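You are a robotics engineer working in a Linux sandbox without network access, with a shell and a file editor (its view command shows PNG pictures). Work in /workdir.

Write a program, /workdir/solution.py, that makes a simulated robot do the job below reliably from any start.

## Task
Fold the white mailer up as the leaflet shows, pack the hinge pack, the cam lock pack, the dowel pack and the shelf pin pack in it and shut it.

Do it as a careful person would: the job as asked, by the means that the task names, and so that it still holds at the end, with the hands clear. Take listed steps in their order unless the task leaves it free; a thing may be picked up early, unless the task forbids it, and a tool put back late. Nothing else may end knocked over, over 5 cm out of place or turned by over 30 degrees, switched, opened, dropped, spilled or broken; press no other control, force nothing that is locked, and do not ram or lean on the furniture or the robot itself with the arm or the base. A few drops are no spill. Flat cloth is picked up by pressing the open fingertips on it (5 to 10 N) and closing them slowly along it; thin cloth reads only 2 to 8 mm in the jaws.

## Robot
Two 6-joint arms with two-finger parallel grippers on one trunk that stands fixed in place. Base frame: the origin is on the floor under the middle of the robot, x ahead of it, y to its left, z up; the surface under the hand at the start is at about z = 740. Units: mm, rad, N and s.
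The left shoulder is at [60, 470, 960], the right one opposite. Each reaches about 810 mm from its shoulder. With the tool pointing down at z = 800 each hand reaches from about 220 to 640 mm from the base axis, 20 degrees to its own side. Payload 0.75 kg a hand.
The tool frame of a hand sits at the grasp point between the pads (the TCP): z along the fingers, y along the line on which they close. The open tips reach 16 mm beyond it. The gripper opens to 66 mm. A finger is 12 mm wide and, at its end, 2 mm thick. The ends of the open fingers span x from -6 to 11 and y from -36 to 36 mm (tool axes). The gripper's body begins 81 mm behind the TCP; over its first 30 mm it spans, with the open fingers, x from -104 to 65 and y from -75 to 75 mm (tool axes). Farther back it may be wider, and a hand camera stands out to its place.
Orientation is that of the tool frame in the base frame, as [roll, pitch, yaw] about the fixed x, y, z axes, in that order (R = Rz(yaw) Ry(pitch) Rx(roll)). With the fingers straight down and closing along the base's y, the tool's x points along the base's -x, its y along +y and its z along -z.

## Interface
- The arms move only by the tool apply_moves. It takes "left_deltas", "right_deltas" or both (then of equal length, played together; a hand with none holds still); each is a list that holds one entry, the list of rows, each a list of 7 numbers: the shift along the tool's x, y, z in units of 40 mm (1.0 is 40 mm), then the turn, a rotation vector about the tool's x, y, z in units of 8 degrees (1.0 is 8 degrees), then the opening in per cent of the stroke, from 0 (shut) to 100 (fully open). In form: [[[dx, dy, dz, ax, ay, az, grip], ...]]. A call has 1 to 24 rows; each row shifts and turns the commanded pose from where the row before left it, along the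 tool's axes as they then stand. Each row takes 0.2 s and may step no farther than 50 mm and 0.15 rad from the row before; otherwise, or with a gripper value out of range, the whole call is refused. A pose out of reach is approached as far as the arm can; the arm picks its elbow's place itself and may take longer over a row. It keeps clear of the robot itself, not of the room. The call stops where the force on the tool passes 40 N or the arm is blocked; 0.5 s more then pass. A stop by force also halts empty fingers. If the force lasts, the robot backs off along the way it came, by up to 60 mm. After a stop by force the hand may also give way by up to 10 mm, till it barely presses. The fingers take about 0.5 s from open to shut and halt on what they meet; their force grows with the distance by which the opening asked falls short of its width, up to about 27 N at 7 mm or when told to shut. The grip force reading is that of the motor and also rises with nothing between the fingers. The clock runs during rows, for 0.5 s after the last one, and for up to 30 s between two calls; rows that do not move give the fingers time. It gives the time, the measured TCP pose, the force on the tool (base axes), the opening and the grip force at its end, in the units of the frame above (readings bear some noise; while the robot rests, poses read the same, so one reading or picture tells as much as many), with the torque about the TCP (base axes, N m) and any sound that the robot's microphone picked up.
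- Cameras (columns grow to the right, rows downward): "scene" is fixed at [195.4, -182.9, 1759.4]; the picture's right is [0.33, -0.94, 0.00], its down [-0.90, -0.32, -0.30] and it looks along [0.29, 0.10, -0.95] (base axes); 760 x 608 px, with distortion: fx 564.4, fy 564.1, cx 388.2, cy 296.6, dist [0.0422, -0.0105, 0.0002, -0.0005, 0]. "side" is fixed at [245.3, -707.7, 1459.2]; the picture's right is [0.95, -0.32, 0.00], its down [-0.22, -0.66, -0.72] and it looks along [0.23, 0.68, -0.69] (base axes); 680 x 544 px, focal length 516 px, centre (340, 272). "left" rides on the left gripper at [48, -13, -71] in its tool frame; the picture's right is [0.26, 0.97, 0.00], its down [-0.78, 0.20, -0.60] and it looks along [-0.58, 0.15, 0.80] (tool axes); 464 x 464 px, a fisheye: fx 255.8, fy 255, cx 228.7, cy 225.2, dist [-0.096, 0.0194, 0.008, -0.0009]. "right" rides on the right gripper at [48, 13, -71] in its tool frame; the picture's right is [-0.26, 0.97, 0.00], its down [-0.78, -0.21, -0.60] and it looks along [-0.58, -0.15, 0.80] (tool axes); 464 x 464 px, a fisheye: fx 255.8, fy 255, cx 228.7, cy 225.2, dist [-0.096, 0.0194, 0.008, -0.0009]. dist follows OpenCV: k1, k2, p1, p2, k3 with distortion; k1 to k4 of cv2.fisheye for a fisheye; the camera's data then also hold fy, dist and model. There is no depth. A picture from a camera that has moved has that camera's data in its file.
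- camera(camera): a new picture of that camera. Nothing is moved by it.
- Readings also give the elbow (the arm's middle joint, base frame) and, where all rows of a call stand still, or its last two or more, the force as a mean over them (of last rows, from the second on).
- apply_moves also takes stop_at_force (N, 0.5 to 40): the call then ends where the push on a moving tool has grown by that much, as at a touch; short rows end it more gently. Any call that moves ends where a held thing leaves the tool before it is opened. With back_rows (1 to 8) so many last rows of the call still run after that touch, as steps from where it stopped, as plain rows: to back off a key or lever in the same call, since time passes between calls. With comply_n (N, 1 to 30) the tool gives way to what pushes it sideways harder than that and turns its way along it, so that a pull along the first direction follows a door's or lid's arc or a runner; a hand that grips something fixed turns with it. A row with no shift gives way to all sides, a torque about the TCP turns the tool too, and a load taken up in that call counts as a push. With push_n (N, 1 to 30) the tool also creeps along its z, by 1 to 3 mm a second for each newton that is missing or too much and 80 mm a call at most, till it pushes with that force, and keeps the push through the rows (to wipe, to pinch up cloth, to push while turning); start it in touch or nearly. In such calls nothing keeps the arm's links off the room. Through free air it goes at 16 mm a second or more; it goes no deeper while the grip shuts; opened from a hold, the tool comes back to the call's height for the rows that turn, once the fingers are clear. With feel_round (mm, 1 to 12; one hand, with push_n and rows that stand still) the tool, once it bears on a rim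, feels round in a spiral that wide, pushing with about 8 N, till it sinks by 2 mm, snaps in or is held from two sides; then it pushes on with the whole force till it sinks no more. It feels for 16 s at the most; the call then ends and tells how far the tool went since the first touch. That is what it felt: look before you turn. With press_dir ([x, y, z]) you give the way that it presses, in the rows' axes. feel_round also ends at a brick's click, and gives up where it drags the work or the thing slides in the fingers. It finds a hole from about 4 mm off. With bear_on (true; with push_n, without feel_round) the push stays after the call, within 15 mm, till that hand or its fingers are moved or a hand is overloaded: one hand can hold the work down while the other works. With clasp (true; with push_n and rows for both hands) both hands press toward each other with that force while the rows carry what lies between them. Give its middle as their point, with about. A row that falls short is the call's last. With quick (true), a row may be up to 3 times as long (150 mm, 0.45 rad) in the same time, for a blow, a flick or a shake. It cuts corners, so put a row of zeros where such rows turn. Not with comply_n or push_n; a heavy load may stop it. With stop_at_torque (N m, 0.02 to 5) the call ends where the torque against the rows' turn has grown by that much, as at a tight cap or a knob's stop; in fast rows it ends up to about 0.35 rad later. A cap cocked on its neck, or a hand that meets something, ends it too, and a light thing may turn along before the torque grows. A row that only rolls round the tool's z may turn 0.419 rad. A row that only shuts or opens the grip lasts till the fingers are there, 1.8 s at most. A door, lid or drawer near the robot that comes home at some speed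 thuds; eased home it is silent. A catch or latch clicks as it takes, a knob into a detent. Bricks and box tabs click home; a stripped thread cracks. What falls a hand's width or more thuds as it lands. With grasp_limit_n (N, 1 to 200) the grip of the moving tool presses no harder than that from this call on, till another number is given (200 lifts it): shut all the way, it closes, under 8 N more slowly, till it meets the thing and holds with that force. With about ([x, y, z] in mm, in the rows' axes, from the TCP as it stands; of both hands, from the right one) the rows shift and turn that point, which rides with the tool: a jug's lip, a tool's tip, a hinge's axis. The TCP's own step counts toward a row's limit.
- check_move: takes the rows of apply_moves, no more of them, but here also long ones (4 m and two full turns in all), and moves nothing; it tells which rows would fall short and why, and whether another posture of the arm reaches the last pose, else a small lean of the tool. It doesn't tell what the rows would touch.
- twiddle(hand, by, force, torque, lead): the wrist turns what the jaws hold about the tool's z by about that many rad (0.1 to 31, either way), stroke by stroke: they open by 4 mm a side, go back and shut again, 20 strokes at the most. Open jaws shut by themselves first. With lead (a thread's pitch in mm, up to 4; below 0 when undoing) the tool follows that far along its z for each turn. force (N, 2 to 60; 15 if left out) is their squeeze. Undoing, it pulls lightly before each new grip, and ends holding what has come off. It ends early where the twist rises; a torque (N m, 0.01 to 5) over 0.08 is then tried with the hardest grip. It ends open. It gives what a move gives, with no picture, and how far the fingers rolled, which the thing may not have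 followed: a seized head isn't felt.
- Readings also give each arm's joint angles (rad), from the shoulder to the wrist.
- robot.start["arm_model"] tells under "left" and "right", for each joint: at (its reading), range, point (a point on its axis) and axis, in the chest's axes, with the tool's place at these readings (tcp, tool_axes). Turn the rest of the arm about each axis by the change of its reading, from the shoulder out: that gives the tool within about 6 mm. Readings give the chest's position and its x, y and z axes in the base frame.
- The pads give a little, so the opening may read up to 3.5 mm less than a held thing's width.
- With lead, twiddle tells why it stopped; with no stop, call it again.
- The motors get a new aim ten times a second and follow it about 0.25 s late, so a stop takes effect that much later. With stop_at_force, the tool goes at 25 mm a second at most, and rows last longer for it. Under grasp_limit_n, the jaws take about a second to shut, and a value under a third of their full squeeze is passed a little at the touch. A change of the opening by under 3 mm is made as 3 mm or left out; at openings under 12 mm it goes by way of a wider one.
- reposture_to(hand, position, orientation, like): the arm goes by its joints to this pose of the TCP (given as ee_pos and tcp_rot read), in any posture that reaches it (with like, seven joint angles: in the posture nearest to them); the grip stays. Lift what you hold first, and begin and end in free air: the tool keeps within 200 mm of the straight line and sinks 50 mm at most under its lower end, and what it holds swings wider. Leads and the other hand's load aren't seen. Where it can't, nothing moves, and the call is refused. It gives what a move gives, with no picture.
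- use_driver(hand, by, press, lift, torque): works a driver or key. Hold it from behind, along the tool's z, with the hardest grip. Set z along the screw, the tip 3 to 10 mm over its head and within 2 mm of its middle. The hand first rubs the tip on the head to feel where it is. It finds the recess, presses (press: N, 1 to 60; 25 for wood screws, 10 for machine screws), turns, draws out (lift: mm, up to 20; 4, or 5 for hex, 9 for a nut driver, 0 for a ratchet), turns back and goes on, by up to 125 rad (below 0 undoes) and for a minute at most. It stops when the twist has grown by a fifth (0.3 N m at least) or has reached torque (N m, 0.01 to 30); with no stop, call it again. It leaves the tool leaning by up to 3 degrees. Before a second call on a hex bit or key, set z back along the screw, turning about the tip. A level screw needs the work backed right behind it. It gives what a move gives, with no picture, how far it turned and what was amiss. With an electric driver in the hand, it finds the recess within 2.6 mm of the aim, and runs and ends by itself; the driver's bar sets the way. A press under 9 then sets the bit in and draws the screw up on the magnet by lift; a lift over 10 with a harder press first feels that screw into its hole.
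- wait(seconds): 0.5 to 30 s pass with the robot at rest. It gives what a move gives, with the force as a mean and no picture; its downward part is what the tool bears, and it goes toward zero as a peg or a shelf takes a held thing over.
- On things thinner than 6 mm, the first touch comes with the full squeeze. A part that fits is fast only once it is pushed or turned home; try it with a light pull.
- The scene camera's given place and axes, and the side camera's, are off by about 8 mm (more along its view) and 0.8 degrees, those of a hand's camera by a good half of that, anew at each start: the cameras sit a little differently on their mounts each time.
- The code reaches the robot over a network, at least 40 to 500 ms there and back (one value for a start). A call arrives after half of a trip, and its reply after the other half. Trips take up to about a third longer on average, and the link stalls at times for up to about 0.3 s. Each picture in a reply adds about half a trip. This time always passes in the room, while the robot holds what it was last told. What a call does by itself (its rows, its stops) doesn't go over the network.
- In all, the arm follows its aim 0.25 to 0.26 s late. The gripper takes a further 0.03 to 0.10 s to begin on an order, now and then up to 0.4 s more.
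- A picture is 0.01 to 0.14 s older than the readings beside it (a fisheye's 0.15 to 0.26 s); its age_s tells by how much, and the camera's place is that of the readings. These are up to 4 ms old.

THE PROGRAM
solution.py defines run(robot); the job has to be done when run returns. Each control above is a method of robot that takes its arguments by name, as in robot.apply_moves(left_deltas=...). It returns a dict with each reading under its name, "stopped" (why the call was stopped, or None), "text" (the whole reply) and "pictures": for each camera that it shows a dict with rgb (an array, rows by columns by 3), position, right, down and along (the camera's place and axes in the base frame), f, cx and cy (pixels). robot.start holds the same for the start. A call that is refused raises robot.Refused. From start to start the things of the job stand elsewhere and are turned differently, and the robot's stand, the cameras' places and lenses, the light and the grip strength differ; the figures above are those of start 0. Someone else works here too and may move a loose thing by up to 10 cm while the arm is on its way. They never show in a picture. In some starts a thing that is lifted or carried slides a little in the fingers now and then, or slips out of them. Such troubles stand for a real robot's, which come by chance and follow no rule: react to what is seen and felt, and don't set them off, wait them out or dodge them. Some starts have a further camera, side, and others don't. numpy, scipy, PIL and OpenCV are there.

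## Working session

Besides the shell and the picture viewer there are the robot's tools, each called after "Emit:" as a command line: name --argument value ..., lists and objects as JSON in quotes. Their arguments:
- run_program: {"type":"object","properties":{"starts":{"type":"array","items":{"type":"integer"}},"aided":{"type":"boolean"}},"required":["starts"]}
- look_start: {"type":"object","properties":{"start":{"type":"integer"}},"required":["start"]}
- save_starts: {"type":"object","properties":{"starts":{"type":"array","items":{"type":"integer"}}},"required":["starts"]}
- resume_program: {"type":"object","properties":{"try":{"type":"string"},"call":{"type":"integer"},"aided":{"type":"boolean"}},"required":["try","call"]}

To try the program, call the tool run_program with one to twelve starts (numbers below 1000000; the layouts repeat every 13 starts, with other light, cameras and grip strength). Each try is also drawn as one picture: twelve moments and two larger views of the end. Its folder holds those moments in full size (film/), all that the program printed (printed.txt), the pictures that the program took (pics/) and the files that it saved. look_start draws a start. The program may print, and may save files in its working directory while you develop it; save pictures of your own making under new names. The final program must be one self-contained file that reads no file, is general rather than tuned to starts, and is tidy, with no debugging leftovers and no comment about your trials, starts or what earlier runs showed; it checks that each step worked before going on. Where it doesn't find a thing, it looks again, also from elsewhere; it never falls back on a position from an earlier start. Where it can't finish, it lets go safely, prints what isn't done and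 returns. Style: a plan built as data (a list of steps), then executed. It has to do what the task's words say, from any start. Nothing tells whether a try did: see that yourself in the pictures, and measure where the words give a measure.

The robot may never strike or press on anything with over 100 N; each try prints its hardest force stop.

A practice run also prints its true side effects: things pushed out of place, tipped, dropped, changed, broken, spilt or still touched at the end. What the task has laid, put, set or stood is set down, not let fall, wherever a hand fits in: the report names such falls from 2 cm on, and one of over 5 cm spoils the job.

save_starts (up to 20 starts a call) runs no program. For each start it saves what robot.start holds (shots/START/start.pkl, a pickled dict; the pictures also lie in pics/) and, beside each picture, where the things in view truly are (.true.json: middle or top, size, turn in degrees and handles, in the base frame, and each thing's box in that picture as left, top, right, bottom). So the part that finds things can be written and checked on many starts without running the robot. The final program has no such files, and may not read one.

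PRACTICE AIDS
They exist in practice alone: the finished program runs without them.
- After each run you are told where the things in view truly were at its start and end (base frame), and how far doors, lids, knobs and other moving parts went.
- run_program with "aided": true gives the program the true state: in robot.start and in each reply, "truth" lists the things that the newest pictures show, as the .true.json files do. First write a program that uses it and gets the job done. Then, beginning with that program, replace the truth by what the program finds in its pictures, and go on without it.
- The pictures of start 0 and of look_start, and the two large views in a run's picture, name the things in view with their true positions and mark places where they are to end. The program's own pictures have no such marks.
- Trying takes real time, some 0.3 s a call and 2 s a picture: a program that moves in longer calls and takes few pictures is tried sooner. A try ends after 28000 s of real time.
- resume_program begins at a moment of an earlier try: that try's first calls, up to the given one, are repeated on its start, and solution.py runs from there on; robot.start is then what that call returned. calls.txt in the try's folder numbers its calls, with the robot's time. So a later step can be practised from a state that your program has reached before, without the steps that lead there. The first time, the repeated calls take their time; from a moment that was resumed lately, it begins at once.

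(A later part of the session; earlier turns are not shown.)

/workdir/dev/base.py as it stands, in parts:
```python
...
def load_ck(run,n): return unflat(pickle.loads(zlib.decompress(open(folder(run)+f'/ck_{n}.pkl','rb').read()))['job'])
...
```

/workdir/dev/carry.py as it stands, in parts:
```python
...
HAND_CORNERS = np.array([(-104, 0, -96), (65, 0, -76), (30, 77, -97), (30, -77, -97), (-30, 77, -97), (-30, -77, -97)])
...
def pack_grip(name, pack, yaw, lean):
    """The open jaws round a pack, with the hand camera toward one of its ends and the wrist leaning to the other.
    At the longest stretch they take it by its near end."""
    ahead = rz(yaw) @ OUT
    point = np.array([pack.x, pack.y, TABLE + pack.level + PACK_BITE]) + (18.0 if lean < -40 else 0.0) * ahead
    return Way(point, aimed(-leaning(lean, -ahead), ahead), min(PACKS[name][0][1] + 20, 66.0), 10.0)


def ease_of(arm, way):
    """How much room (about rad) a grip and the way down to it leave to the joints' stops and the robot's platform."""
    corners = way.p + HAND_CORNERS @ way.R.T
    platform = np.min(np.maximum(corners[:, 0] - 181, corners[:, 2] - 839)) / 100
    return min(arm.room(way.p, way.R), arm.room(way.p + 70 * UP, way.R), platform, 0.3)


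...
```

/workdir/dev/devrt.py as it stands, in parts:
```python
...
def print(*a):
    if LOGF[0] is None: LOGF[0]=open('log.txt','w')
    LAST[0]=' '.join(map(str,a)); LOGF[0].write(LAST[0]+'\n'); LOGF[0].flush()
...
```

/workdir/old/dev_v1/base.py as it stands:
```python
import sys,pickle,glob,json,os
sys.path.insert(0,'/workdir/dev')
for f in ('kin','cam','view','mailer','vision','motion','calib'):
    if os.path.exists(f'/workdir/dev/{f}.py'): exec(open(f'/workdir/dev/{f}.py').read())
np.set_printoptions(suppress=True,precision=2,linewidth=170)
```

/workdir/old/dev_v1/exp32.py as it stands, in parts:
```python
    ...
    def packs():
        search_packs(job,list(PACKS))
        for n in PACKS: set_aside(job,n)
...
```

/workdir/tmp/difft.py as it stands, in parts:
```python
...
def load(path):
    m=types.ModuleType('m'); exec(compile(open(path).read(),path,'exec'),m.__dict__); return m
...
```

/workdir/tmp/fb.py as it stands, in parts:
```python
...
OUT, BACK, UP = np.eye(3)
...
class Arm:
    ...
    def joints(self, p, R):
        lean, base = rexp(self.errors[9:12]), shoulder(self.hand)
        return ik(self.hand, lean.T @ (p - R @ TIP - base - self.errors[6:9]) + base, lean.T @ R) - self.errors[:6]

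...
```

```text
truly, at the end (base frame, mm): white mailer middle [371.0, 4.0, 741.0], turned -89.0 degrees; hinge pack middle [375.0, 32.0, 754.0], turned -179.0 degrees; white mailer inside top [375.0, 4.0, 743.0], turned -89.0 degrees; cam lock pack middle [375.0, 33.0, 774.0], turned 175.0 degrees; dowel pack middle [375.0, -28.0, 752.0], turned -180.0 degrees; shelf pin pack middle [372.0, -29.0, 769.0], turned -179.0 degrees; white mailer left wall top middle [370.0, 100.0, 801.0], turned to 87.9 degrees (shut 90.0, open 0.0); white mailer right wall top middle [372.0, -91.0, 800.0], turned to 90.9 degrees (shut 90.0, open 0.0); white mailer left outer wall middle [370.0, 103.0, 771.0], turned to 89.5 degrees (shut 90.0, open 0.0); white mailer left front ear middle [338.0, 99.0, 770.0], turned to 89.5 degrees (shut 90.0, open 0.0); white mailer right outer wall middle [372.0, -94.0, 771.0], turned to 89.5 degrees (shut 90.0, open 0.0); white mailer left inner wall middle [370.0, 96.0, 772.0], turned to 91.4 degrees (shut 90.0, open 0.0); white mailer left lid wing middle [371.0, 89.0, 777.0], turned to 96.3 degrees (shut 90.0, open 0.0); white mailer right inner wall middle [372.0, -87.0, 771.0], turned to 88.4 degrees (shut 90.0, open 0.0); white mailer left back ear middle [401.0, 100.0, 769.0], turned to 89.5 degrees (shut 90.0, open 0.0); white mailer right lid wing middle [373.0, -81.0, 777.0], turned to 93.0 degrees (shut 90.0, open 0.0)
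truly, parts that move: white mailer left outer wall turns from 90 (shut) to 0 (open) degrees: -0 at the start, -0.3 to 90.5 on the way, 89.5 at the end; white mailer right lid wing turns from 90 (shut) to 0 (open) degrees: 0 at the start, 0 to 158.4 on the way, 93 at the end; white mailer left wall top turns from 90 (shut) to 0 (open) degrees: 0 at the start, -0.9 to 89.6 on the way, 87.9 at the end; white mailer right back ear turns from 90 (shut) to 0 (open) degrees: 0 at the start, -1.1 to 132.3 on the way, 89.5 at the end; white mailer left front ear turns from 90 (shut) to 0 (open) degrees: -0 at the start, -39.4 to 139.7 on the way, 89.5 at the end; white mailer left inner wall turns from 90 (shut) to 0 (open) degrees: 0 at the start, 0 to 131.7 on the way, 91.4 at the end; white mailer left back ear turns from 90 (shut) to 0 (open) degrees: 0 at the start, -8 to 136.8 on the way, 89.5 at the end; white mailer right outer wall turns from 90 (shut) to 0 (open) degrees: -0 at the start, -0 to 90.4 on the way, 89.5 at the end
Trouble while trying to roll the left side wall: the tabs did not click.
The mailer is folded, packed and shut.

start 106: the program ran to its end; ended at 1228 s after 455 calls; force stops 0; side effects: none; picture: runs/084_start106/film.png
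truly, at the start (base frame, mm): white mailer middle [353.0, 53.0, 741.0], turned -97.0 degrees; hinge pack middle [400.0, 411.0, 751.0], turned 124.0 degrees; white mailer inside top [357.0, 52.0, 743.0], turned -97.0 degrees; cam lock pack middle [542.0, 285.0, 749.0], turned 39.0 degrees; dowel pack middle [350.0, -240.0, 749.0], turned 116.0 degrees; shelf pin pack middle [462.0, -212.0, 748.0], turned 41.0 degrees; white mailer right inner wall middle [330.0, -139.0, 741.0], turned to 0.0 degrees (shut 90.0, open 0.0); white mailer right wall top middle [334.0, -107.0, 741.0], turned to 0.0 degrees (shut 90.0, open 0.0); white mailer right back ear middle [423.0, -76.0, 741.0], turned to 0.0 degrees (shut 90.0, open 0.0); white mailer left inner wall middle [375.0, 245.0, 741.0], turned to 0.0 degrees (shut 90.0, open 0.0); white mailer right outer wall middle [338.0, -74.0, 741.0], turned to -0.0 degrees (shut 90.0, open 0.0); white mailer left wall top middle [371.0, 213.0, 741.0], turned to 0.0 degrees (shut 90.0, open 0.0); white mailer left back ear middle [451.0, 162.0, 741.0], turned to 0.0 degrees (shut 90.0, open 0.0); white mailer left outer wall middle [367.0, 180.0, 741.0], turned to -0.0 degrees (shut 90.0, open 0.0); white mailer right lid wing middle [510.0, -75.0, 741.0], turned to 0.0 degrees (shut 90.0, open 0.0); white mailer right front ear middle [255.0, -56.0, 741.0], turned to -0.0 degrees (shut 90.0, open 0.0)
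truly, at the end (base frame, mm): white mailer middle [370.0, 2.0, 741.0], turned -90.0 degrees; hinge pack middle [373.0, 32.0, 754.0], turned 0.0 degrees; white mailer inside top [374.0, 2.0, 743.0], turned -90.0 degrees; cam lock pack middle [375.0, 32.0, 774.0], turned 0.0 degrees; dowel pack middle [370.0, -31.0, 752.0], turned -179.0 degrees; shelf pin pack middle [371.0, -30.0, 769.0], turned -180.0 degrees; white mailer right wall top middle [370.0, -93.0, 800.0], turned to 90.9 degrees (shut 90.0, open 0.0); white mailer left wall top middle [369.0, 97.0, 801.0], turned to 90.3 degrees (shut 90.0, open 0.0); white mailer right outer wall middle [371.0, -97.0, 771.0], turned to 89.5 degrees (shut 90.0, open 0.0); white mailer left outer wall middle [369.0, 100.0, 771.0], turned to 89.5 degrees (shut 90.0, open 0.0); white mailer right front ear middle [339.0, -94.0, 770.0], turned to 89.5 degrees (shut 90.0, open 0.0); white mailer left front ear middle [337.0, 97.0, 770.0], turned to 89.5 degrees (shut 90.0, open 0.0); white mailer right inner wall middle [370.0, -90.0, 771.0], turned to 88.4 degrees (shut 90.0, open 0.0); white mailer left inner wall middle [369.0, 93.0, 771.0], turned to 89.0 degrees (shut 90.0, open 0.0); white mailer left lid wing middle [370.0, 87.0, 777.0], turned to 95.3 degrees (shut 90.0, open 0.0); white mailer right lid wing middle [371.0, -83.0, 777.0], turned to 96.6 degrees (shut 90.0, open 0.0)
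truly, parts that move: white mailer right inner wall turns from 90 (shut) to 0 (open) degrees: 0 at the start, 0 to 109.8 on the way, 88.4 at the end; white mailer right wall top turns from 90 (shut) to 0 (open) degrees: 0 at the start, 0 to 97.9 on the way, 90.9 at the end; white mailer right back ear turns from 90 (shut) to 0 (open) degrees: 0 at the start, -1.1 to 132 on the way, 89.5 at the end; white mailer left inner wall turns from 90 (shut) to 0 (open) degrees: 0 at the start, 0 to 109.8 on the way, 89 at the end; white mailer right outer wall turns from 90 (shut) to 0 (open) degrees: -0 at the start, -0.1 to 90.4 on the way, 89.5 at the end; white mailer left wall top turns from 90 (shut) to 0 (open) degrees: 0 at the start, -0.8 to 97.9 on the way, 90.3 at the end; white mailer left back ear turns from 90 (shut) to 0 (open) degrees: 0 at the start, -7.9 to 132.1 on the way, 89.5 at the end; white mailer left outer wall turns from 90 (shut) to 0 (open) degrees: -0 at the start, -0.2 to 90.4 on the way, 89.5 at the end
Trouble while trying to pack the shelf pin pack: carry: stopped in row 4 (right hand): the held thing left the tool; the commanded pose is now the measured one.
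The mailer is folded, packed and shut.

start 107: the program ran to its end; ended at 1301 s after 434 calls; force stops 1, the hardest at 40 N; side effects: none; picture: runs/084_start107/film.png
truly, at the start (base frame, mm): white mailer middle [356.0, -56.0, 741.0], turned -76.0 degrees; hinge pack middle [509.0, 297.0, 751.0], turned -142.0 degrees; white mailer inside top [360.0, -55.0, 743.0], turned -76.0 degrees; cam lock pack middle [251.0, 288.0, 749.0], turned -109.0 degrees; dowel pack middle [251.0, -309.0, 749.0], turned 49.0 degrees; shelf pin pack middle [547.0, -317.0, 748.0], turned -9.0 degrees; white mailer right outer wall middle [386.0, -180.0, 741.0], turned to -0.0 degrees (shut 90.0, open 0.0); white mailer right wall top middle [394.0, -212.0, 741.0], turned to 0.0 degrees (shut 90.0, open 0.0); white mailer right inner wall middle [402.0, -243.0, 741.0], turned to 0.0 degrees (shut 90.0, open 0.0); white mailer right front ear middle [302.0, -192.0, 741.0], turned to -0.0 degrees (shut 90.0, open 0.0); white mailer right back ear middle [467.0, -152.0, 741.0], turned to 0.0 degrees (shut 90.0, open 0.0); white mailer front wall middle [272.0, -76.0, 741.0], turned to 0.0 degrees (shut 90.0, open 0.0); white mailer back wall middle [439.0, -35.0, 741.0], turned to -0.0 degrees (shut 90.0, open 0.0); white mailer right lid wing middle [548.0, -120.0, 741.0], turned to 0.0 degrees (shut 90.0, open 0.0); white mailer left inner wall middle [310.0, 132.0, 741.0], turned to 0.0 degrees (shut 90.0, open 0.0); white mailer left wall top middle [317.0, 101.0, 741.0], turned to 0.0 degrees (shut 90.0, open 0.0)
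truly, at the end (base frame, mm): white mailer middle [369.0, 4.0, 741.0], turned -89.0 degrees; hinge pack middle [370.0, 35.0, 754.0], turned 2.0 degrees; white mailer inside top [373.0, 4.0, 743.0], turned -89.0 degrees; cam lock pack middle [367.0, 37.0, 774.0], turned 2.0 degrees; dowel pack middle [369.0, -29.0, 752.0], turned -179.0 degrees; shelf pin pack middle [374.0, -27.0, 769.0], turned 1.0 degrees; white mailer right wall top middle [371.0, -91.0, 800.0], turned to 91.2 degrees (shut 90.0, open 0.0); white mailer left wall top middle [367.0, 100.0, 800.0], turned to 91.2 degrees (shut 90.0, open 0.0); white mailer right outer wall middle [371.0, -94.0, 771.0], turned to 89.5 degrees (shut 90.0, open 0.0); white mailer right front ear middle [339.0, -91.0, 770.0], turned to 89.5 degrees (shut 90.0, open 0.0); white mailer left outer wall middle [367.0, 103.0, 771.0], turned to 89.5 degrees (shut 90.0, open 0.0); white mailer left front ear middle [335.0, 99.0, 770.0], turned to 89.5 degrees (shut 90.0, open 0.0); white mailer right inner wall middle [371.0, -87.0, 771.0], turned to 88.1 degrees (shut 90.0, open 0.0); white mailer left inner wall middle [367.0, 96.0, 771.0], turned to 88.1 degrees (shut 90.0, open 0.0); white mailer right lid wing middle [371.0, -80.0, 777.0], turned to 95.8 degrees (shut 90.0, open 0.0); white mailer left lid wing middle [368.0, 90.0, 777.0], turned to 93.9 degrees (shut 90.0, open 0.0)
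truly, parts that move: white mailer right outer wall turns from 90 (shut) to 0 (open) degrees: -0 at the start, -0 to 90.4 on the way, 89.5 at the end; white mailer right wall top turns from 90 (shut) to 0 (open) degrees: 0 at the start, 0 to 98.2 on the way, 91.2 at the end; white mailer right inner wall turns from 90 (shut) to 0 (open) degrees: 0 at the start, 0 to 109.9 on the way, 88.1 at the end; white mailer right front ear turns from 90 (shut) to 0 (open) degrees: -0 at the start, -19.9 to 139.9 on the way, 89.5 at the end; white mailer right back ear turns from 90 (shut) to 0 (open) degrees: 0 at the start, -1.1 to 131.9 on the way, 89.5 at the end; white mailer front wall turns from 90 (shut) to 0 (open) degrees: 0 at the start, 0 to 143.5 on the way, 89.4 at the end; white mailer back wall turns from 90 (shut) to 0 (open) degrees: -0 at the start, -0 to 91.3 on the way, 91 at the end; white mailer right lid wing turns from 90 (shut) to 0 (open) degrees: 0 at the start, 0 to 162.4 on the way, 95.8 at the end
Trouble while trying to raise the front wall: lift the front wall: stopped in row 13 (right hand): the force on the tool passed its limit at 40 N (the readings are from after the stop); the commanded pose is now the measured one.
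The mailer is folded, packed and shut.

start 108: the program ran to its end; ended at 1172 s after 432 calls; force stops 0; side effects: none; picture: runs/084_start108/film.png
truly, at the start (base frame, mm): white mailer middle [330.0, 42.0, 741.0], turned -86.0 degrees; hinge pack middle [310.0, 368.0, 751.0], turned -146.0 degrees; white mailer inside top [334.0, 42.0, 743.0], turned -86.0 degrees; cam lock pack middle [442.0, 282.0, 749.0], turned 2.0 degrees; dowel pack middle [369.0, -250.0, 749.0], turned 126.0 degrees; shelf pin pack middle [506.0, -282.0, 748.0], turned -17.0 degrees; white mailer left wall top middle [319.0, 203.0, 741.0], turned to 0.0 degrees (shut 90.0, open 0.0); white mailer left inner wall middle [317.0, 235.0, 741.0], turned to 0.0 degrees (shut 90.0, open 0.0); white mailer left outer wall middle [321.0, 170.0, 741.0], turned to -0.0 degrees (shut 90.0, open 0.0); white mailer left back ear middle [406.0, 168.0, 741.0], turned to 0.0 degrees (shut 90.0, open 0.0); white mailer left front ear middle [238.0, 156.0, 741.0], turned to -0.0 degrees (shut 90.0, open 0.0); white mailer left lid wing middle [494.0, 162.0, 741.0], turned to 0.0 degrees (shut 90.0, open 0.0); white mailer back wall middle [416.0, 48.0, 741.0], turned to -0.0 degrees (shut 90.0, open 0.0); white mailer front wall middle [245.0, 36.0, 741.0], turned to 0.0 degrees (shut 90.0, open 0.0); white mailer lid middle [500.0, 54.0, 741.0], turned to -0.0 degrees (shut 90.0, open 0.0); white mailer right front ear middle [254.0, -83.0, 741.0], turned to -0.0 degrees (shut 90.0, open 0.0)
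truly, at the end (base frame, mm): white mailer middle [375.0, -1.0, 741.0], turned -90.0 degrees; white mailer inside top [379.0, -1.0, 743.0], turned -90.0 degrees; cam lock pack middle [375.0, 29.0, 774.0], turned 176.0 degrees; dowel pack middle [377.0, -36.0, 752.0], turned -1.0 degrees; shelf pin pack middle [379.0, -35.0, 769.0], turned 0.0 degrees; white mailer left wall top middle [375.0, 94.0, 801.0], turned to 90.4 degrees (shut 90.0, open 0.0); white mailer right wall top middle [375.0, -96.0, 800.0], turned to 90.6 degrees (shut 90.0, open 0.0); white mailer left outer wall middle [375.0, 97.0, 771.0], turned to 89.5 degrees (shut 90.0, open 0.0); white mailer left front ear middle [343.0, 94.0, 770.0], turned to 89.5 degrees (shut 90.0, open 0.0); white mailer right outer wall middle [375.0, -100.0, 771.0], turned to 89.5 degrees (shut 90.0, open 0.0); white mailer right front ear middle [343.0, -96.0, 770.0], turned to 89.5 degrees (shut 90.0, open 0.0); white mailer left inner wall middle [375.0, 90.0, 771.0], turned to 88.9 degrees (shut 90.0, open 0.0); white mailer left lid wing middle [376.0, 84.0, 777.0], turned to 94.2 degrees (shut 90.0, open 0.0); white mailer right inner wall middle [375.0, -93.0, 771.0], turned to 88.7 degrees (shut 90.0, open 0.0); white mailer right lid wing middle [375.0, -86.0, 777.0], turned to 94.8 degrees (shut 90.0, open 0.0); white mailer left back ear middle [406.0, 94.0, 769.0], turned to 89.5 degrees (shut 90.0, open 0.0)
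truly, parts that move: white mailer left wall top turns from 90 (shut) to 0 (open) degrees: 0 at the start, -0.8 to 98 on the way, 90.4 at the end; white mailer left inner wall turns from 90 (shut) to 0 (open) degrees: 0 at the start, 0 to 109.7 on the way, 88.9 at the end; white mailer left outer wall turns from 90 (shut) to 0 (open) degrees: -0 at the start, -0.1 to 90.4 on the way, 89.5 at the end; white mailer left back ear turns from 90 (shut) to 0 (open) degrees: 0 at the start, -7.8 to 133.2 on the way, 89.5 at the end; white mailer left front ear turns from 90 (shut) to 0 (open) degrees: -0 at the start, -37.7 to 137.3 on the way, 89.5 at the end; white mailer left lid wing turns from 90 (shut) to 0 (open) degrees: 0 at the start, 0 to 160.5 on the way, 94.2 at the end; white mailer back wall turns from 90 (shut) to 0 (open) degrees: -0 at the start, -0 to 91.3 on the way, 91 at the end; white mailer front wall turns from 90 (shut) to 0 (open) degrees: 0 at the start, 0 to 142.7 on the way, 89.4 at the end
The mailer is folded, packed and shut.

start 109: the program ran to its end; ended at 1076 s after 399 calls; force stops 0; side effects: none; picture: runs/084_start109/film.png
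truly, at the start (base frame, mm): white mailer middle [366.0, -1.0, 741.0], turned -57.0 degrees; hinge pack middle [447.0, 282.0, 751.0], turned 172.0 degrees; white mailer inside top [369.0, 2.0, 743.0], turned -57.0 degrees; cam lock pack middle [416.0, 372.0, 749.0], turned -59.0 degrees; dowel pack middle [467.0, -377.0, 749.0], turned 127.0 degrees; shelf pin pack middle [529.0, -250.0, 748.0], turned 14.0 degrees; white mailer right front ear middle [360.0, -147.0, 741.0], turned to -0.0 degrees (shut 90.0, open 0.0); white mailer front wall middle [294.0, -47.0, 741.0], turned to 0.0 degrees (shut 90.0, open 0.0); white mailer right outer wall middle [435.0, -108.0, 741.0], turned to -0.0 degrees (shut 90.0, open 0.0); white mailer right wall top middle [453.0, -135.0, 741.0], turned to 0.0 degrees (shut 90.0, open 0.0); white mailer right inner wall middle [471.0, -162.0, 741.0], turned to 0.0 degrees (shut 90.0, open 0.0); white mailer right back ear middle [502.0, -55.0, 741.0], turned to 0.0 degrees (shut 90.0, open 0.0); white mailer left back ear middle [371.0, 146.0, 741.0], turned to 0.0 degrees (shut 90.0, open 0.0); white mailer left outer wall middle [296.0, 107.0, 741.0], turned to -0.0 degrees (shut 90.0, open 0.0); white mailer back wall middle [438.0, 46.0, 741.0], turned to -0.0 degrees (shut 90.0, open 0.0); white mailer left wall top middle [278.0, 134.0, 741.0], turned to 0.0 degrees (shut 90.0, open 0.0)
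truly, at the end (base frame, mm): white mailer middle [375.0, -2.0, 741.0], turned -90.0 degrees; hinge pack middle [377.0, 30.0, 754.0], turned 1.0 degrees; white mailer inside top [379.0, -2.0, 743.0], turned -90.0 degrees; cam lock pack middle [377.0, 34.0, 774.0], turned -179.0 degrees; dowel pack middle [381.0, -38.0, 752.0], turned 1.0 degrees; shelf pin pack middle [380.0, -39.0, 769.0], turned 1.0 degrees; white mailer right wall top middle [375.0, -97.0, 800.0], turned to 90.7 degrees (shut 90.0, open 0.0); white mailer left wall top middle [375.0, 93.0, 801.0], turned to 90.1 degrees (shut 90.0, open 0.0); white mailer right outer wall middle [375.0, -100.0, 771.0], turned to 89.5 degrees (shut 90.0, open 0.0); white mailer left outer wall middle [375.0, 97.0, 771.0], turned to 89.5 degrees (shut 90.0, open 0.0); white mailer right front ear middle [343.0, -97.0, 770.0], turned to 89.5 degrees (shut 90.0, open 0.0); white mailer left front ear middle [343.0, 93.0, 770.0], turned to 89.5 degrees (shut 90.0, open 0.0); white mailer right inner wall middle [375.0, -93.0, 771.0], turned to 88.6 degrees (shut 90.0, open 0.0); white mailer left inner wall middle [375.0, 90.0, 771.0], turned to 89.2 degrees (shut 90.0, open 0.0); white mailer left lid wing middle [375.0, 84.0, 777.0], turned to 92.5 degrees (shut 90.0, open 0.0); white mailer right lid wing middle [375.0, -86.0, 777.0], turned to 96.6 degrees (shut 90.0, open 0.0)
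truly, parts that move: white mailer right front ear turns from 90 (shut) to 0 (open) degrees: -0 at the start, -18.8 to 140.5 on the way, 89.5 at the end; white mailer front wall turns from 90 (shut) to 0 (open) degrees: 0 at the start, 0 to 143.1 on the way, 89.1 at the end; white mailer right outer wall turns from 90 (shut) to 0 (open) degrees: -0 at the start, -0 to 90.4 on the way, 89.5 at the end; white mailer right wall top turns from 90 (shut) to 0 (open) degrees: 0 at the start, 0 to 98 on the way, 90.7 at the end; white mailer right inner wall turns from 90 (shut) to 0 (open) degrees: 0 at the start, 0 to 109.6 on the way, 88.6 at the end; white mailer right back ear turns from 90 (shut) to 0 (open) degrees: 0 at the start, -1.1 to 135.5 on the way, 89.5 at the end; white mailer left back ear turns from 90 (shut) to 0 (open) degrees: 0 at the start, -7.5 to 133.2 on the way, 89.5 at the end; white mailer left outer wall turns from 90 (shut) to 0 (open) degrees: -0 at the start, -0.1 to 90.5 on the way, 89.5 at the end
The mailer is folded, packed and shut.

start 110: the program ran to its end; ended at 1129 s after 411 calls; force stops 0; side effects: none; picture: runs/084_start110/film.png
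truly, at the start (base frame, mm): white mailer middle [357.0, -32.0, 741.0], turned -115.0 degrees; hinge pack middle [526.0, 344.0, 751.0], turned -166.0 degrees; white mailer inside top [361.0, -34.0, 743.0], turned -115.0 degrees; cam lock pack middle [401.0, 339.0, 749.0], turned 7.0 degrees; dowel pack middle [488.0, -304.0, 749.0], turned -102.0 degrees; shelf pin pack middle [260.0, -329.0, 748.0], turned 141.0 degrees; white mailer left inner wall middle [440.0, 142.0, 741.0], turned to 0.0 degrees (shut 90.0, open 0.0); white mailer left wall top middle [426.0, 113.0, 741.0], turned to 0.0 degrees (shut 90.0, open 0.0); white mailer left front ear middle [332.0, 112.0, 741.0], turned to -0.0 degrees (shut 90.0, open 0.0); white mailer left outer wall middle [412.0, 83.0, 741.0], turned to -0.0 degrees (shut 90.0, open 0.0); white mailer left back ear middle [485.0, 40.0, 741.0], turned to 0.0 degrees (shut 90.0, open 0.0); white mailer right outer wall middle [302.0, -148.0, 741.0], turned to -0.0 degrees (shut 90.0, open 0.0); white mailer right wall top middle [288.0, -178.0, 741.0], turned to 0.0 degrees (shut 90.0, open 0.0); white mailer right back ear middle [382.0, -177.0, 741.0], turned to 0.0 degrees (shut 90.0, open 0.0); white mailer right inner wall middle [274.0, -207.0, 741.0], turned to 0.0 degrees (shut 90.0, open 0.0); white mailer front wall middle [280.0, 5.0, 741.0], turned to 0.0 degrees (shut 90.0, open 0.0)
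truly, at the end (base frame, mm): white mailer middle [369.0, 3.0, 741.0], turned -90.0 degrees; hinge pack middle [372.0, 31.0, 754.0], turned -179.0 degrees; cam lock pack middle [371.0, 32.0, 774.0], turned 0.0 degrees; white mailer left wall top middle [369.0, 98.0, 800.0], turned to 93.3 degrees (shut 90.0, open 0.0); white mailer right wall top middle [369.0, -93.0, 800.0], turned to 91.7 degrees (shut 90.0, open 0.0); white mailer left outer wall middle [369.0, 101.0, 771.0], turned to 89.5 degrees (shut 90.0, open 0.0); white mailer right outer wall middle [369.0, -96.0, 771.0], turned to 89.5 degrees (shut 90.0, open 0.0); white mailer right front ear middle [337.0, -93.0, 770.0], turned to 89.5 degrees (shut 90.0, open 0.0); white mailer left inner wall middle [369.0, 94.0, 771.0], turned to 86.0 degrees (shut 90.0, open 0.0); white mailer left lid wing middle [369.0, 88.0, 777.0], turned to 94.9 degrees (shut 90.0, open 0.0); white mailer right inner wall middle [369.0, -89.0, 771.0], turned to 87.6 degrees (shut 90.0, open 0.0); white mailer right lid wing middle [370.0, -83.0, 777.0], turned to 93.7 degrees (shut 90.0, open 0.0); white mailer right back ear middle [400.0, -92.0, 769.0], turned to 89.5 degrees (shut 90.0, open 0.0); white mailer lid middle [369.0, 3.0, 798.0], turned to 91.1 degrees (shut 90.0, open 0.0); white mailer front wall middle [312.0, 2.0, 771.0], turned to 89.2 degrees (shut 90.0, open 0.0); white mailer tuck flap middle [315.0, 2.0, 770.0], turned to 88.5 degrees (shut 90.0, open 0.0)
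truly, parts that move: white mailer left inner wall turns from 90 (shut) to 0 (open) degrees: 0 at the start, 0 to 109.5 on the way, 86 at the end; white mailer left wall top turns from 90 (shut) to 0 (open) degrees: 0 at the start, -0.8 to 98.5 on the way, 93.3 at the end; white mailer left front ear turns from 90 (shut) to 0 (open) degrees: -0 at the start, -38.6 to 136.5 on the way, 89.5 at the end; white mailer left outer wall turns from 90 (shut) to 0 (open) degrees: -0 at the start, -0.2 to 90.4 on the way, 89.5 at the end; white mailer left back ear turns from 90 (shut) to 0 (open) degrees: 0 at the start, -7.9 to 134.6 on the way, 89.5 at the end; white mailer right outer wall turns from 90 (shut) to 0 (open) degrees: -0 at the start, -0 to 90.4 on the way, 89.5 at the end; white mailer right wall top turns from 90 (shut) to 0 (open) degrees: 0 at the start, 0 to 97.7 on the way, 91.7 at the end; white mailer right back ear turns from 90 (shut) to 0 (open) degrees: 0 at the start, -1.1 to 131.9 on the way, 89.5 at the end
The mailer is folded, packed and shut.

start 111: the program ran to its end; ended at 1243 s after 479 calls; force stops 0; side effects: none; picture: runs/084_start111/film.png
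truly, at the start (base frame, mm): white mailer middle [331.0, -77.0, 741.0], turned -79.0 degrees; hinge pack middle [374.0, 339.0, 751.0], turned 109.0 degrees; white mailer inside top [335.0, -76.0, 743.0], turned -79.0 degrees; cam lock pack middle [455.0, 289.0, 749.0], turned 99.0 degrees; dowel pack middle [312.0, -379.0, 749.0], turned -11.0 degrees; shelf pin pack middle [449.0, -321.0, 748.0], turned -158.0 degrees; white mailer right outer wall middle [356.0, -203.0, 741.0], turned to -0.0 degrees (shut 90.0, open 0.0); white mailer right wall top middle [362.0, -235.0, 741.0], turned to 0.0 degrees (shut 90.0, open 0.0); white mailer right inner wall middle [369.0, -267.0, 741.0], turned to 0.0 degrees (shut 90.0, open 0.0); white mailer right back ear middle [437.0, -178.0, 741.0], turned to 0.0 degrees (shut 90.0, open 0.0); white mailer right front ear middle [271.0, -211.0, 741.0], turned to -0.0 degrees (shut 90.0, open 0.0); white mailer back wall middle [415.0, -60.0, 741.0], turned to -0.0 degrees (shut 90.0, open 0.0); white mailer front wall middle [247.0, -94.0, 741.0], turned to 0.0 degrees (shut 90.0, open 0.0); white mailer right lid wing middle [520.0, -150.0, 741.0], turned to 0.0 degrees (shut 90.0, open 0.0); white mailer left wall top middle [299.0, 80.0, 741.0], turned to 0.0 degrees (shut 90.0, open 0.0); white mailer left inner wall middle [293.0, 112.0, 741.0], turned to 0.0 degrees (shut 90.0, open 0.0)
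truly, at the end (base frame, mm): white mailer middle [374.0, -8.0, 741.0], turned -90.0 degrees; hinge pack middle [373.0, 23.0, 754.0], turned 1.0 degrees; dowel pack middle [375.0, -42.0, 752.0], turned -180.0 degrees; shelf pin pack middle [378.0, -38.0, 769.0], turned 1.0 degrees; white mailer right wall top middle [374.0, -103.0, 800.0], turned to 93.0 degrees (shut 90.0, open 0.0); white mailer left wall top middle [374.0, 87.0, 801.0], turned to 89.6 degrees (shut 90.0, open 0.0); white mailer right outer wall middle [374.0, -106.0, 771.0], turned to 89.5 degrees (shut 90.0, open 0.0); white mailer left outer wall middle [374.0, 91.0, 771.0], turned to 89.5 degrees (shut 90.0, open 0.0); white mailer right front ear middle [342.0, -103.0, 770.0], turned to 89.5 degrees (shut 90.0, open 0.0); white mailer left inner wall middle [374.0, 84.0, 772.0], turned to 89.7 degrees (shut 90.0, open 0.0); white mailer right inner wall middle [374.0, -99.0, 771.0], turned to 86.3 degrees (shut 90.0, open 0.0); white mailer left lid wing middle [374.0, 79.0, 777.0], turned to 91.0 degrees (shut 90.0, open 0.0); white mailer right lid wing middle [374.0, -93.0, 777.0], turned to 95.3 degrees (shut 90.0, open 0.0); white mailer right back ear middle [405.0, -103.0, 769.0], turned to 89.5 degrees (shut 90.0, open 0.0); white mailer lid middle [374.0, -8.0, 799.0], turned to 90.6 degrees (shut 90.0, open 0.0); white mailer tuck flap middle [320.0, -8.0, 771.0], turned to 89.0 degrees (shut 90.0, open 0.0)
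truly, parts that move: white mailer right outer wall turns from 90 (shut) to 0 (open) degrees: -0 at the start, -0 to 90.4 on the way, 89.5 at the end; white mailer right wall top turns from 90 (shut) to 0 (open) degrees: 0 at the start, 0 to 98.4 on the way, 93 at the end; white mailer right inner wall turns from 90 (shut) to 0 (open) degrees: 0 at the start, 0 to 109 on the way, 86.3 at the end; white mailer right back ear turns from 90 (shut) to 0 (open) degrees: 0 at the start, -1.3 to 132.5 on the way, 89.5 at the end; white mailer right front ear turns from 90 (shut) to 0 (open) degrees: -0 at the start, -12.2 to 139.5 on the way, 89.5 at the end; white mailer back wall turns from 90 (shut) to 0 (open) degrees: -0 at the start, -0 to 91.3 on the way, 91.2 at the end; white mailer front wall turns from 90 (shut) to 0 (open) degrees: 0 at the start, 0 to 140.7 on the way, 89.2 at the end; white mailer right lid wing turns from 90 (shut) to 0 (open) degrees: 0 at the start, 0 to 162.6 on the way, 95.3 at the end
Trouble while trying to raise the front wall: the mailer would not move to its place.
The mailer is folded, packed and shut.
```

```bash
cd /workdir; sed -n 38,70p runs/084_start104/calls.txt | tr '\n' ';'; ls runs/084_start104/pics | grep png | tr '\n' ' '; grep -l "683" runs/0[67]*/log.txt | head; for r in $(ls -d runs/0[67]*_start{0,13,26,39} 2>/dev/null); do echo $r; sed -n '/^@1 /,/^@2 /p' $r/log.txt | head -12 | cut -c1-220; done
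```

```text
38 82.2 s apply_moves;39 82.7 s camera;40 84.3 s apply_moves;41 84.8 s camera;42 86.9 s apply_moves;43 88.4 s apply_moves;44 89.7 s apply_moves;45 91.2 s apply_moves;46 92.8 s apply_moves;47 93.9 s apply_moves;48 95.0 s reposture_to;49 96.3 s apply_moves;50 97.9 s apply_moves;51 99.5 s apply_moves;52 100.6 s apply_moves;53 101.7 s reposture_to;54 102.9 s apply_moves;55 103.3 s camera;56 105.3 s apply_moves;57 105.8 s camera;58 106.5 s camera;59 107.1 s camera;60 109.2 s apply_moves;61 110.7 s apply_moves;62 112.1 s apply_moves;63 113.6 s apply_moves;64 115.2 s apply_moves;65 116.3 s apply_moves;66 117.4 s reposture_to;67 118.8 s apply_moves;68 120.5 s apply_moves;69 122.1 s apply_moves;70 123.3 s apply_moves;000_left.png 000_right.png 000_scene.png 000_side.png 005_scene.png 007_scene.png 008_side.png 010_left.png 013_left.png 016_left.png 018_left.png 021_left.png 023_left.png 026_left.png 029_scene.png 031_right.png 034_right.png 036_right.png 039_right.png 042_right.png 044_right.png 047_right.png 050_scene.png 052_scene.png 069_scene.png 071_scene.png 072_left.png 073_right.png 090_scene.png 092_scene.png 093_left.png 094_right.png 110_scene.png 112_scene.png 113_left.png 114_right.png 130_scene.png 132_scene.png 133_left.png 134_right.png runs/066_start0/log.txt
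runs/069_start0/log.txt
runs/073_start39/log.txt
runs/060_start0
runs/061_start0
runs/062_start0
runs/066_start0
@1 find the packs: call 41, 69 s, attempts 1 h:(682 162 13 s0.68)T[683 164 751] c:(479 328 -59 s1.00)T[479 331 749] d:(385 -405 -13 s0.74)T[ 385 -405  749] s:(566 -365 8 s0.99)T[ 567 -364  748]
42 over the pack | l [-378  150   57] e[-0 -1 -5] F[-0 -3  2] o66  M[339 -84 741] -121 t0 
44 grip | l [-379  149   12] e[-1 -2 -7] F[ 0 11 -4] o44  M[339 -84 741] -121 t0 
   [45] ['stopped in row 4 (left hand): the held thing left the tool; the commanded pose is now the measured one']
45 carry | l [-392  126   36] e[0 0 0] F[ 1 -2 -0] o0  M[339 -84 741] -121 t0 
Trouble while trying to make room: carry: stopped in row 4 (left hand): the held thing left the tool; the commanded pose is now the measured one.
46 let go | l [-392  126   36] e[ 0 -0 -0] F[-0 -0 -1] o24  M[339 -84 741] -121 t0 
47 let go | r [362 165 245] e[0 0 0] F[-0  0  0] o66  M[339 -84 741] -121 t0 
48 draw back | l [-380  115   45] e[ 0 -2 -5] F[ 1 10 -4] o24  M[339 -84 741] -121 t0 
49 draw back | l [-342   80   93] e[ 1 -2 -4] F[ 1  8 -3] o24  M[339 -84 741] -121 t0 
50 draw back | l [-456 -338  247] e[ 0 -1  2] F[1 2 3] o66  M[339 -84 741] -121 t0 
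51 draw back | l [-457 -336  245] e[-1  1 -0] F[ 2 -2 -2] o66  M[339 -84 741] -121 t0 
runs/069_start0
@1 find the packs: call 41, 65 s, attempts 1 h:(682 162 13 s0.68)T[683 164 751] c:(479 328 -59 s1.00)T[479 331 749] d:(385 -405 -13 s0.73)T[ 385 -405  749] s:(566 -364 8 s0.99)T[ 567 -364  748]
42 over the pack | l [-379  150   59] e[-1 -0 -3] F[0 1 3] o66  M[339 -84 741] -121 t0 
44 grip | l [-381  149   15] e[-1 -2 -4] F[ 2 11 -6] o44  M[339 -84 741] -121 t0 
45 carry | l [-493  -41   38] e[ 0 -1 -1] F[ 0  5 -4] o44  M[339 -84 741] -121 t0 
46 set down | l [-495  -39    8] e[-2  1  1] F[ 1 -3  9] o44  M[339 -84 741] -121 t0 
47 let go | l [-496  -39    6] e[-3  1 -1] F[-1 -4  2] o54  M[339 -84 741] -121 t0 
48 off the pack | l [-492  -40   62] e[ 1 -0  0] F[-0  4 -4] o54  M[339 -84 741] -121 t0 
50 over the pack | l [-425  -98   59] e[ 0 -2 -3] F[-0  2  3] o60  M[339 -84 741] -121 t0 
52 grip | l [-427  -99   18] e[ 1 -2 -1] F[ 1 -0 -5] o39  M[339 -84 741] -121 t0 
53 carry | l [-425 -119   38] e[ 1  0 -1] F[-1  6 -2] o39  M[339 -84 741] -121 t0 
54 set down | l [-425 -122    4] e[ 1 -3 -3] F[ 0 -2  7] o39  M[339 -84 741] -121 t0 
55 let go | l [-425 -123    2] e[ 1 -4 -5] F[-0  1  1] o49  M[339 -84 741] -121 t0 
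runs/073_start39
@1 find the packs: call 42, 63 s, attempts 1 h:(683 165 14 s0.70)T[683 164 751] c:(479 330 -59 s1.02)T[479 331 749] d:(386 -403 -13 s1.17)T[ 385 -405  749] s:(567 -362 8 s1.10)T[ 567 -364  748]
Trouble while trying to make room: the hinge pack could not be picked up.
43 let go | l [-453 -339  242] e[ 1 -3 -3] F[ 1 -2 -2] o66  M[339 -84 741] -121 t0 
44 let go | r [365 165 247] e[1 0 2] F[-2  3 -0] o66  M[339 -84 741] -121 t0 
45 draw back | l [-455 -336  269] e[-1  1  4] F[-0 -0 -3] o66  M[339 -84 741] -121 t0 
46 draw back | l [-455 -335  334] e[-1  2 -1] F[ 2 -2 -3] o66  M[339 -84 741] -121 t0 
47 draw back | l [-452 -339  242] e[ 2 -3 -3] F[-0  0  2] o66  M[339 -84 741] -121 t0 
48 draw back | l [-452 -339  242] e[ 2 -2 -3] F[-0  0  3] o66  M[339 -84 741] -121 t0 
50 draw back | r [366 165 265] e[1 0 0] F[-0 -0 -3] o66  M[339 -84 741] -121 t0 
51 draw back | r [366 164 332] e[ 1 -1 -3] F[ 2 -2 -2] o66  M[339 -84 741] -121 t0 
52 draw back | r [366 166 244] e[ 1  1 -1] F[-1  0  1] o66  M[339 -84 741] -121 t0 
53 draw back | r [365 167 244] e[ 1  2 -1] F[-0  0  2] o66  M[339 -84 741] -121 t0 
runs/074_start39
runs/075_start39
runs/076_start39sed: can't read runs/060_start0/log.txt: No such file or directory
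sed: can't read runs/061_start0/log.txt: No such file or directory
sed: can't read runs/062_start0/log.txt: No such file or directory
```

View /workdir/runs/084_start104/film.png

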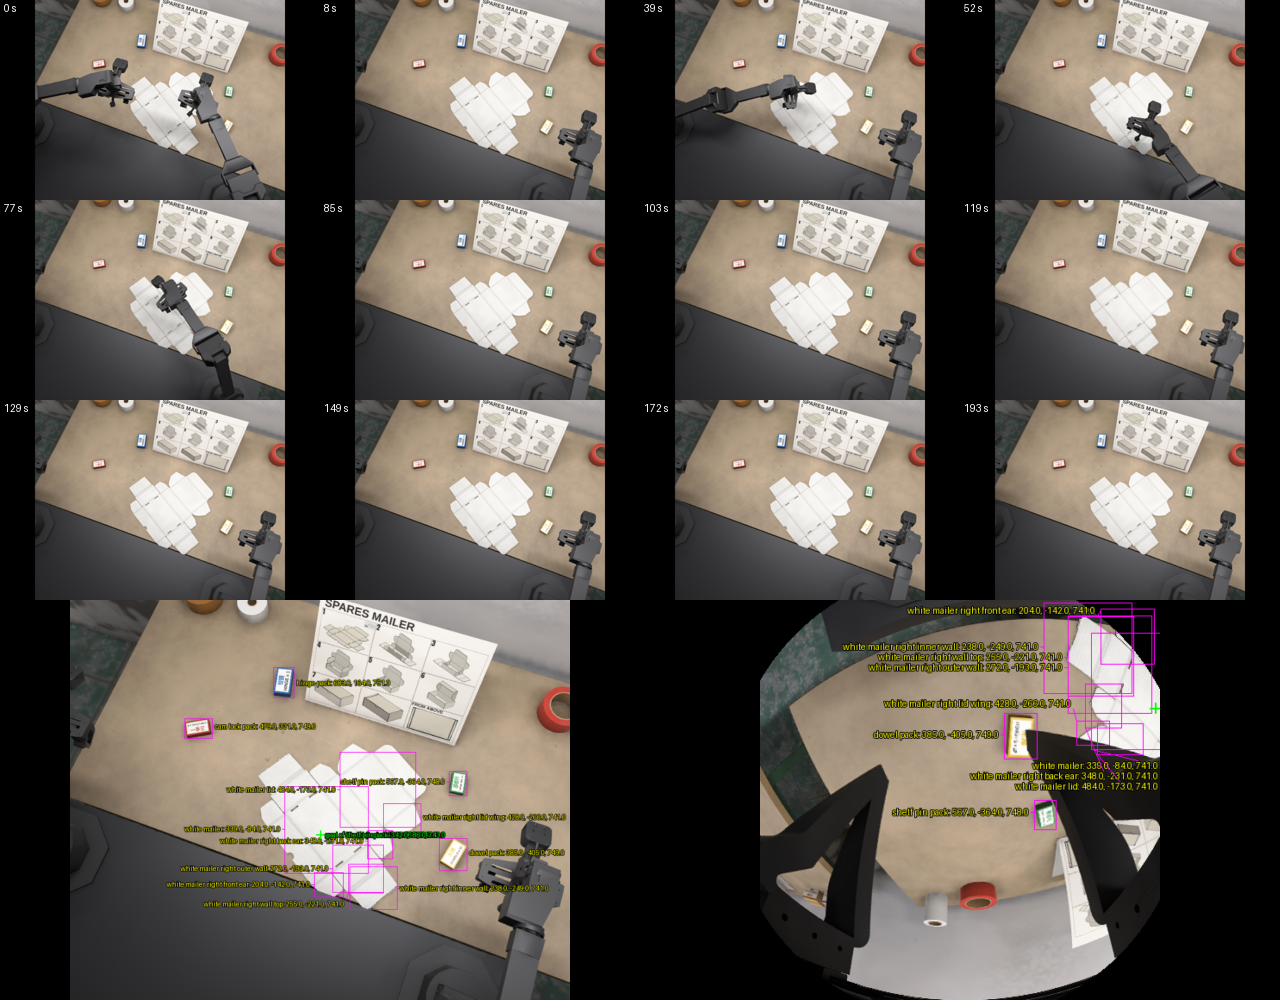

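```bash
cd /workdir; cat > tmp/r1.py <<'E'
exec(open('/workdir/dev/base.py').read())
job=load_ck('073_start39',1); arm=job.body.arms['left']; print(arm.errors[:12]); pack=job.packs['hinge pack']
for lean in (20,35,45,-30,-45,-55,-62):
  for yaw in (pack.yaw,pack.yaw+np.pi):
    w=pack_grip('hinge pack',pack,yaw,lean); c=w.p+HAND_CORNERS@w.R.T
    print(lean,round(np.degrees(yaw)),'ease %.2f'%ease_of(arm,w),arm.joints(w.p,w.R),arm.joints(w.p+70*UP,w.R),'low %.0f'%(c[:,2].min()-740))
import json
P=[]
for f in glob.glob('shots/*/pics/*scene.true.json')+glob.glob('shots/*/*scene.true.json'):
    T=json.load(open(f)); T=T if isinstance(T,list) else T.get('things',T)
    for t in T:
        if 'pack' in t['name']: P.append((round(t['centre'][0],-1),round(t['centre'][1],-1),t['name'][0]))
print(sorted(set(P)))
E
python3 tmp/r1.py
```

```text
[-0.01  0.01 -0.    0.03  0.    0.07  1.02  2.94 -1.49 -0.   -0.01  0.  ]
20 14 ease -1.00 [ 0.55  1.39  0.2  -0.28  1.31 -2.4 ] [ 0.55  1.28  0.2  -0.27  1.41 -2.42] low 62
20 194 ease -1.00 [0.4  1.39 0.2  0.19 1.83 0.6 ] [0.4  1.29 0.2  0.19 1.92 0.62] low 62
35 14 ease -0.15 [ 0.6   1.37  0.33 -0.53  1.07 -2.21] [ 0.6   1.25  0.33 -0.51  1.16 -2.27] low 26
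35 194 ease -1.00 [0.36 1.42 0.2  0.34 2.02 0.61] [0.36 1.33 0.2  0.36 2.1  0.64] low 26
45 14 ease -0.02 [ 0.64  1.24  0.69 -0.84  0.84 -1.89] [ 0.64  1.1   0.73 -0.78  0.91 -1.98] low 1
45 194 ease -1.00 [0.35 1.45 0.2  0.45 2.13 0.64] [0.35 1.36 0.2  0.48 2.21 0.69] low 1
-30 14 ease -1.00 [ 0.38  1.4   0.2   0.29  1.96 -2.54] [ 0.38  1.31  0.2   0.3   2.04 -2.51] low 40
-30 194 ease -1.00 [ 0.58  1.41  0.2  -0.43  1.18  0.83] [ 0.58  1.3   0.2  -0.41  1.29  0.79] low 40
-45 14 ease -1.00 [ 0.34  1.44  0.2   0.45  2.14 -2.51] [ 0.34  1.36  0.2   0.47  2.22 -2.46] low 15
-45 194 ease 0.05 [ 0.66  1.18  0.8  -0.88  0.81  1.32] [ 0.66  1.04  0.83 -0.81  0.89  1.21] low 15
-55 14 ease -1.00 [ 0.32  1.48  0.2   0.57  2.25 -2.46] [ 0.32  1.39  0.2   0.61  2.32 -2.4 ] low -3
-55 194 ease 0.05 [ 0.69  1.17  0.92 -1.22  0.78  1.64] [ 0.69  1.02  0.97 -1.14  0.82  1.52] low -3
-62 14 ease -1.00 [ 0.31  1.5   0.2   0.66  2.33 -2.42] [ 0.31  1.42  0.2   0.71  2.39 -2.34] low -15
-62 194 ease 0.03 [ 0.71  1.19  0.96 -1.44  0.81  1.85] [ 0.71  1.03  1.03 -1.36  0.83  1.74] low -15
[(240.0, -280.0, 'd'), (250.0, -310.0, 'd'), (250.0, 290.0, 'c'), (260.0, -330.0, 's'), (290.0, 370.0, 'h'), (310.0, -380.0, 'd'), (310.0, 370.0, 'h'), (320.0, -300.0, 'd'), (330.0, 320.0, 'h'), (350.0, -240.0, 'd'), (370.0, -250.0, 'd'), (370.0, -220.0, 'd'), (370.0, 340.0, 'h'), (370.0, 360.0, 'c'), (380.0, -400.0, 'd'), (390.0, -400.0, 'd'), (400.0, 340.0, 'c'), (400.0, 410.0, 'h'), (420.0, 370.0, 'c'), (430.0, -360.0, 'd'), (430.0, 450.0, 'h'), (440.0, -340.0, 's'), (440.0, -270.0, 'd'), (440.0, 280.0, 'c'), (450.0, -320.0, 's'), (450.0, 280.0, 'h'), (460.0, -210.0, 's'), (460.0, 290.0, 'c'), (460.0, 300.0, 'c'), (460.0, 340.0, 'c'), (470.0, -380.0, 'd'), (470.0, -290.0, 's'), (480.0, 330.0, 'c'), (480.0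, 400.0, 'c'), (490.0, -300.0, 'd'), (510.0, -430.0, 'd'), (510.0, -280.0, 's'), (510.0, -230.0, 's'), (510.0, 300.0, 'h'), (520.0, -260.0, 's'), (530.0, -250.0, 's'), (530.0, 300.0, 'c'), (530.0, 340.0, 'h'), (540.0, 280.0, 'c'), (550.0, -320.0, 's'), (550.0, 310.0, 'c'), (570.0, -360.0, 's'), (570.0, -230.0, 's'), (570.0, 370.0, 'h'), (580.0, 300.0, 'h'), (670.0, 240.0, 'h'), (680.0, 160.0, 'h')]
```

```bash
cd /workdir; python3 - <<'E'
import glob,cv2,numpy as np
fs=sorted(glob.glob('runs/084_start111/pics/*scene.png'))[3:15]
ims=[cv2.putText(cv2.imread(f)[100:560,80:680].copy(),f.split('/')[-1][:3],(5,25),0,0.9,(0,255,255),2) for f in fs]
cv2.imwrite('tmp/s.png',cv2.resize(np.vstack([np.hstack(ims[i:i+4]) for i in (0,4,8)]),None,fx=0.66,fy=0.66,interpolation=cv2.INTER_AREA))
E
grep -hE "^[0-9]+ slide |  see " runs/083_start46/log.txt | head -8 | cut -c1-200;  for s in 43 44 45 46 47 48 49 50; do grep -cE "^[0-9]+ slide " runs/083_start$s/log.txt; done
```

```text
  see 23 c0.63 M(327 -80 -78) off(-4 -3 0.5) 
  see 39 c0.63 M(331 -78 -78) off(-0 -1 0.7) 
  see 68 c0.59 M(331 -78 -78) off(-0 -1 0.7) 
70 slide | l [-169  134    2] e[-4  2 -2] F[-2 -4  2] o0 | r [61 21  3] e[ 0 -3 -1] F[ 3 -3  4] o0  M[339 -25 741] -94 t0 
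  see 75 c0.56 M(339 -26 -94) off(-0 -1 0.4) 
77 slide | l [-146   80    3] e[-5  1 -1] F[-3 -4  2] o0 | r [106  31   3] e[ 1 -3 -1] F[ 6 -1  4] o0  M[342 -7 741] -99 t0 
  see 82 c0.56 M(342 -8 -99) off(-0 -1 -0.0) 
  see 90 c0.56 M(342 -9 -99) off(-1 -1 0.1) lfe=11/12
1
3
1
2
1
1
1
1
```

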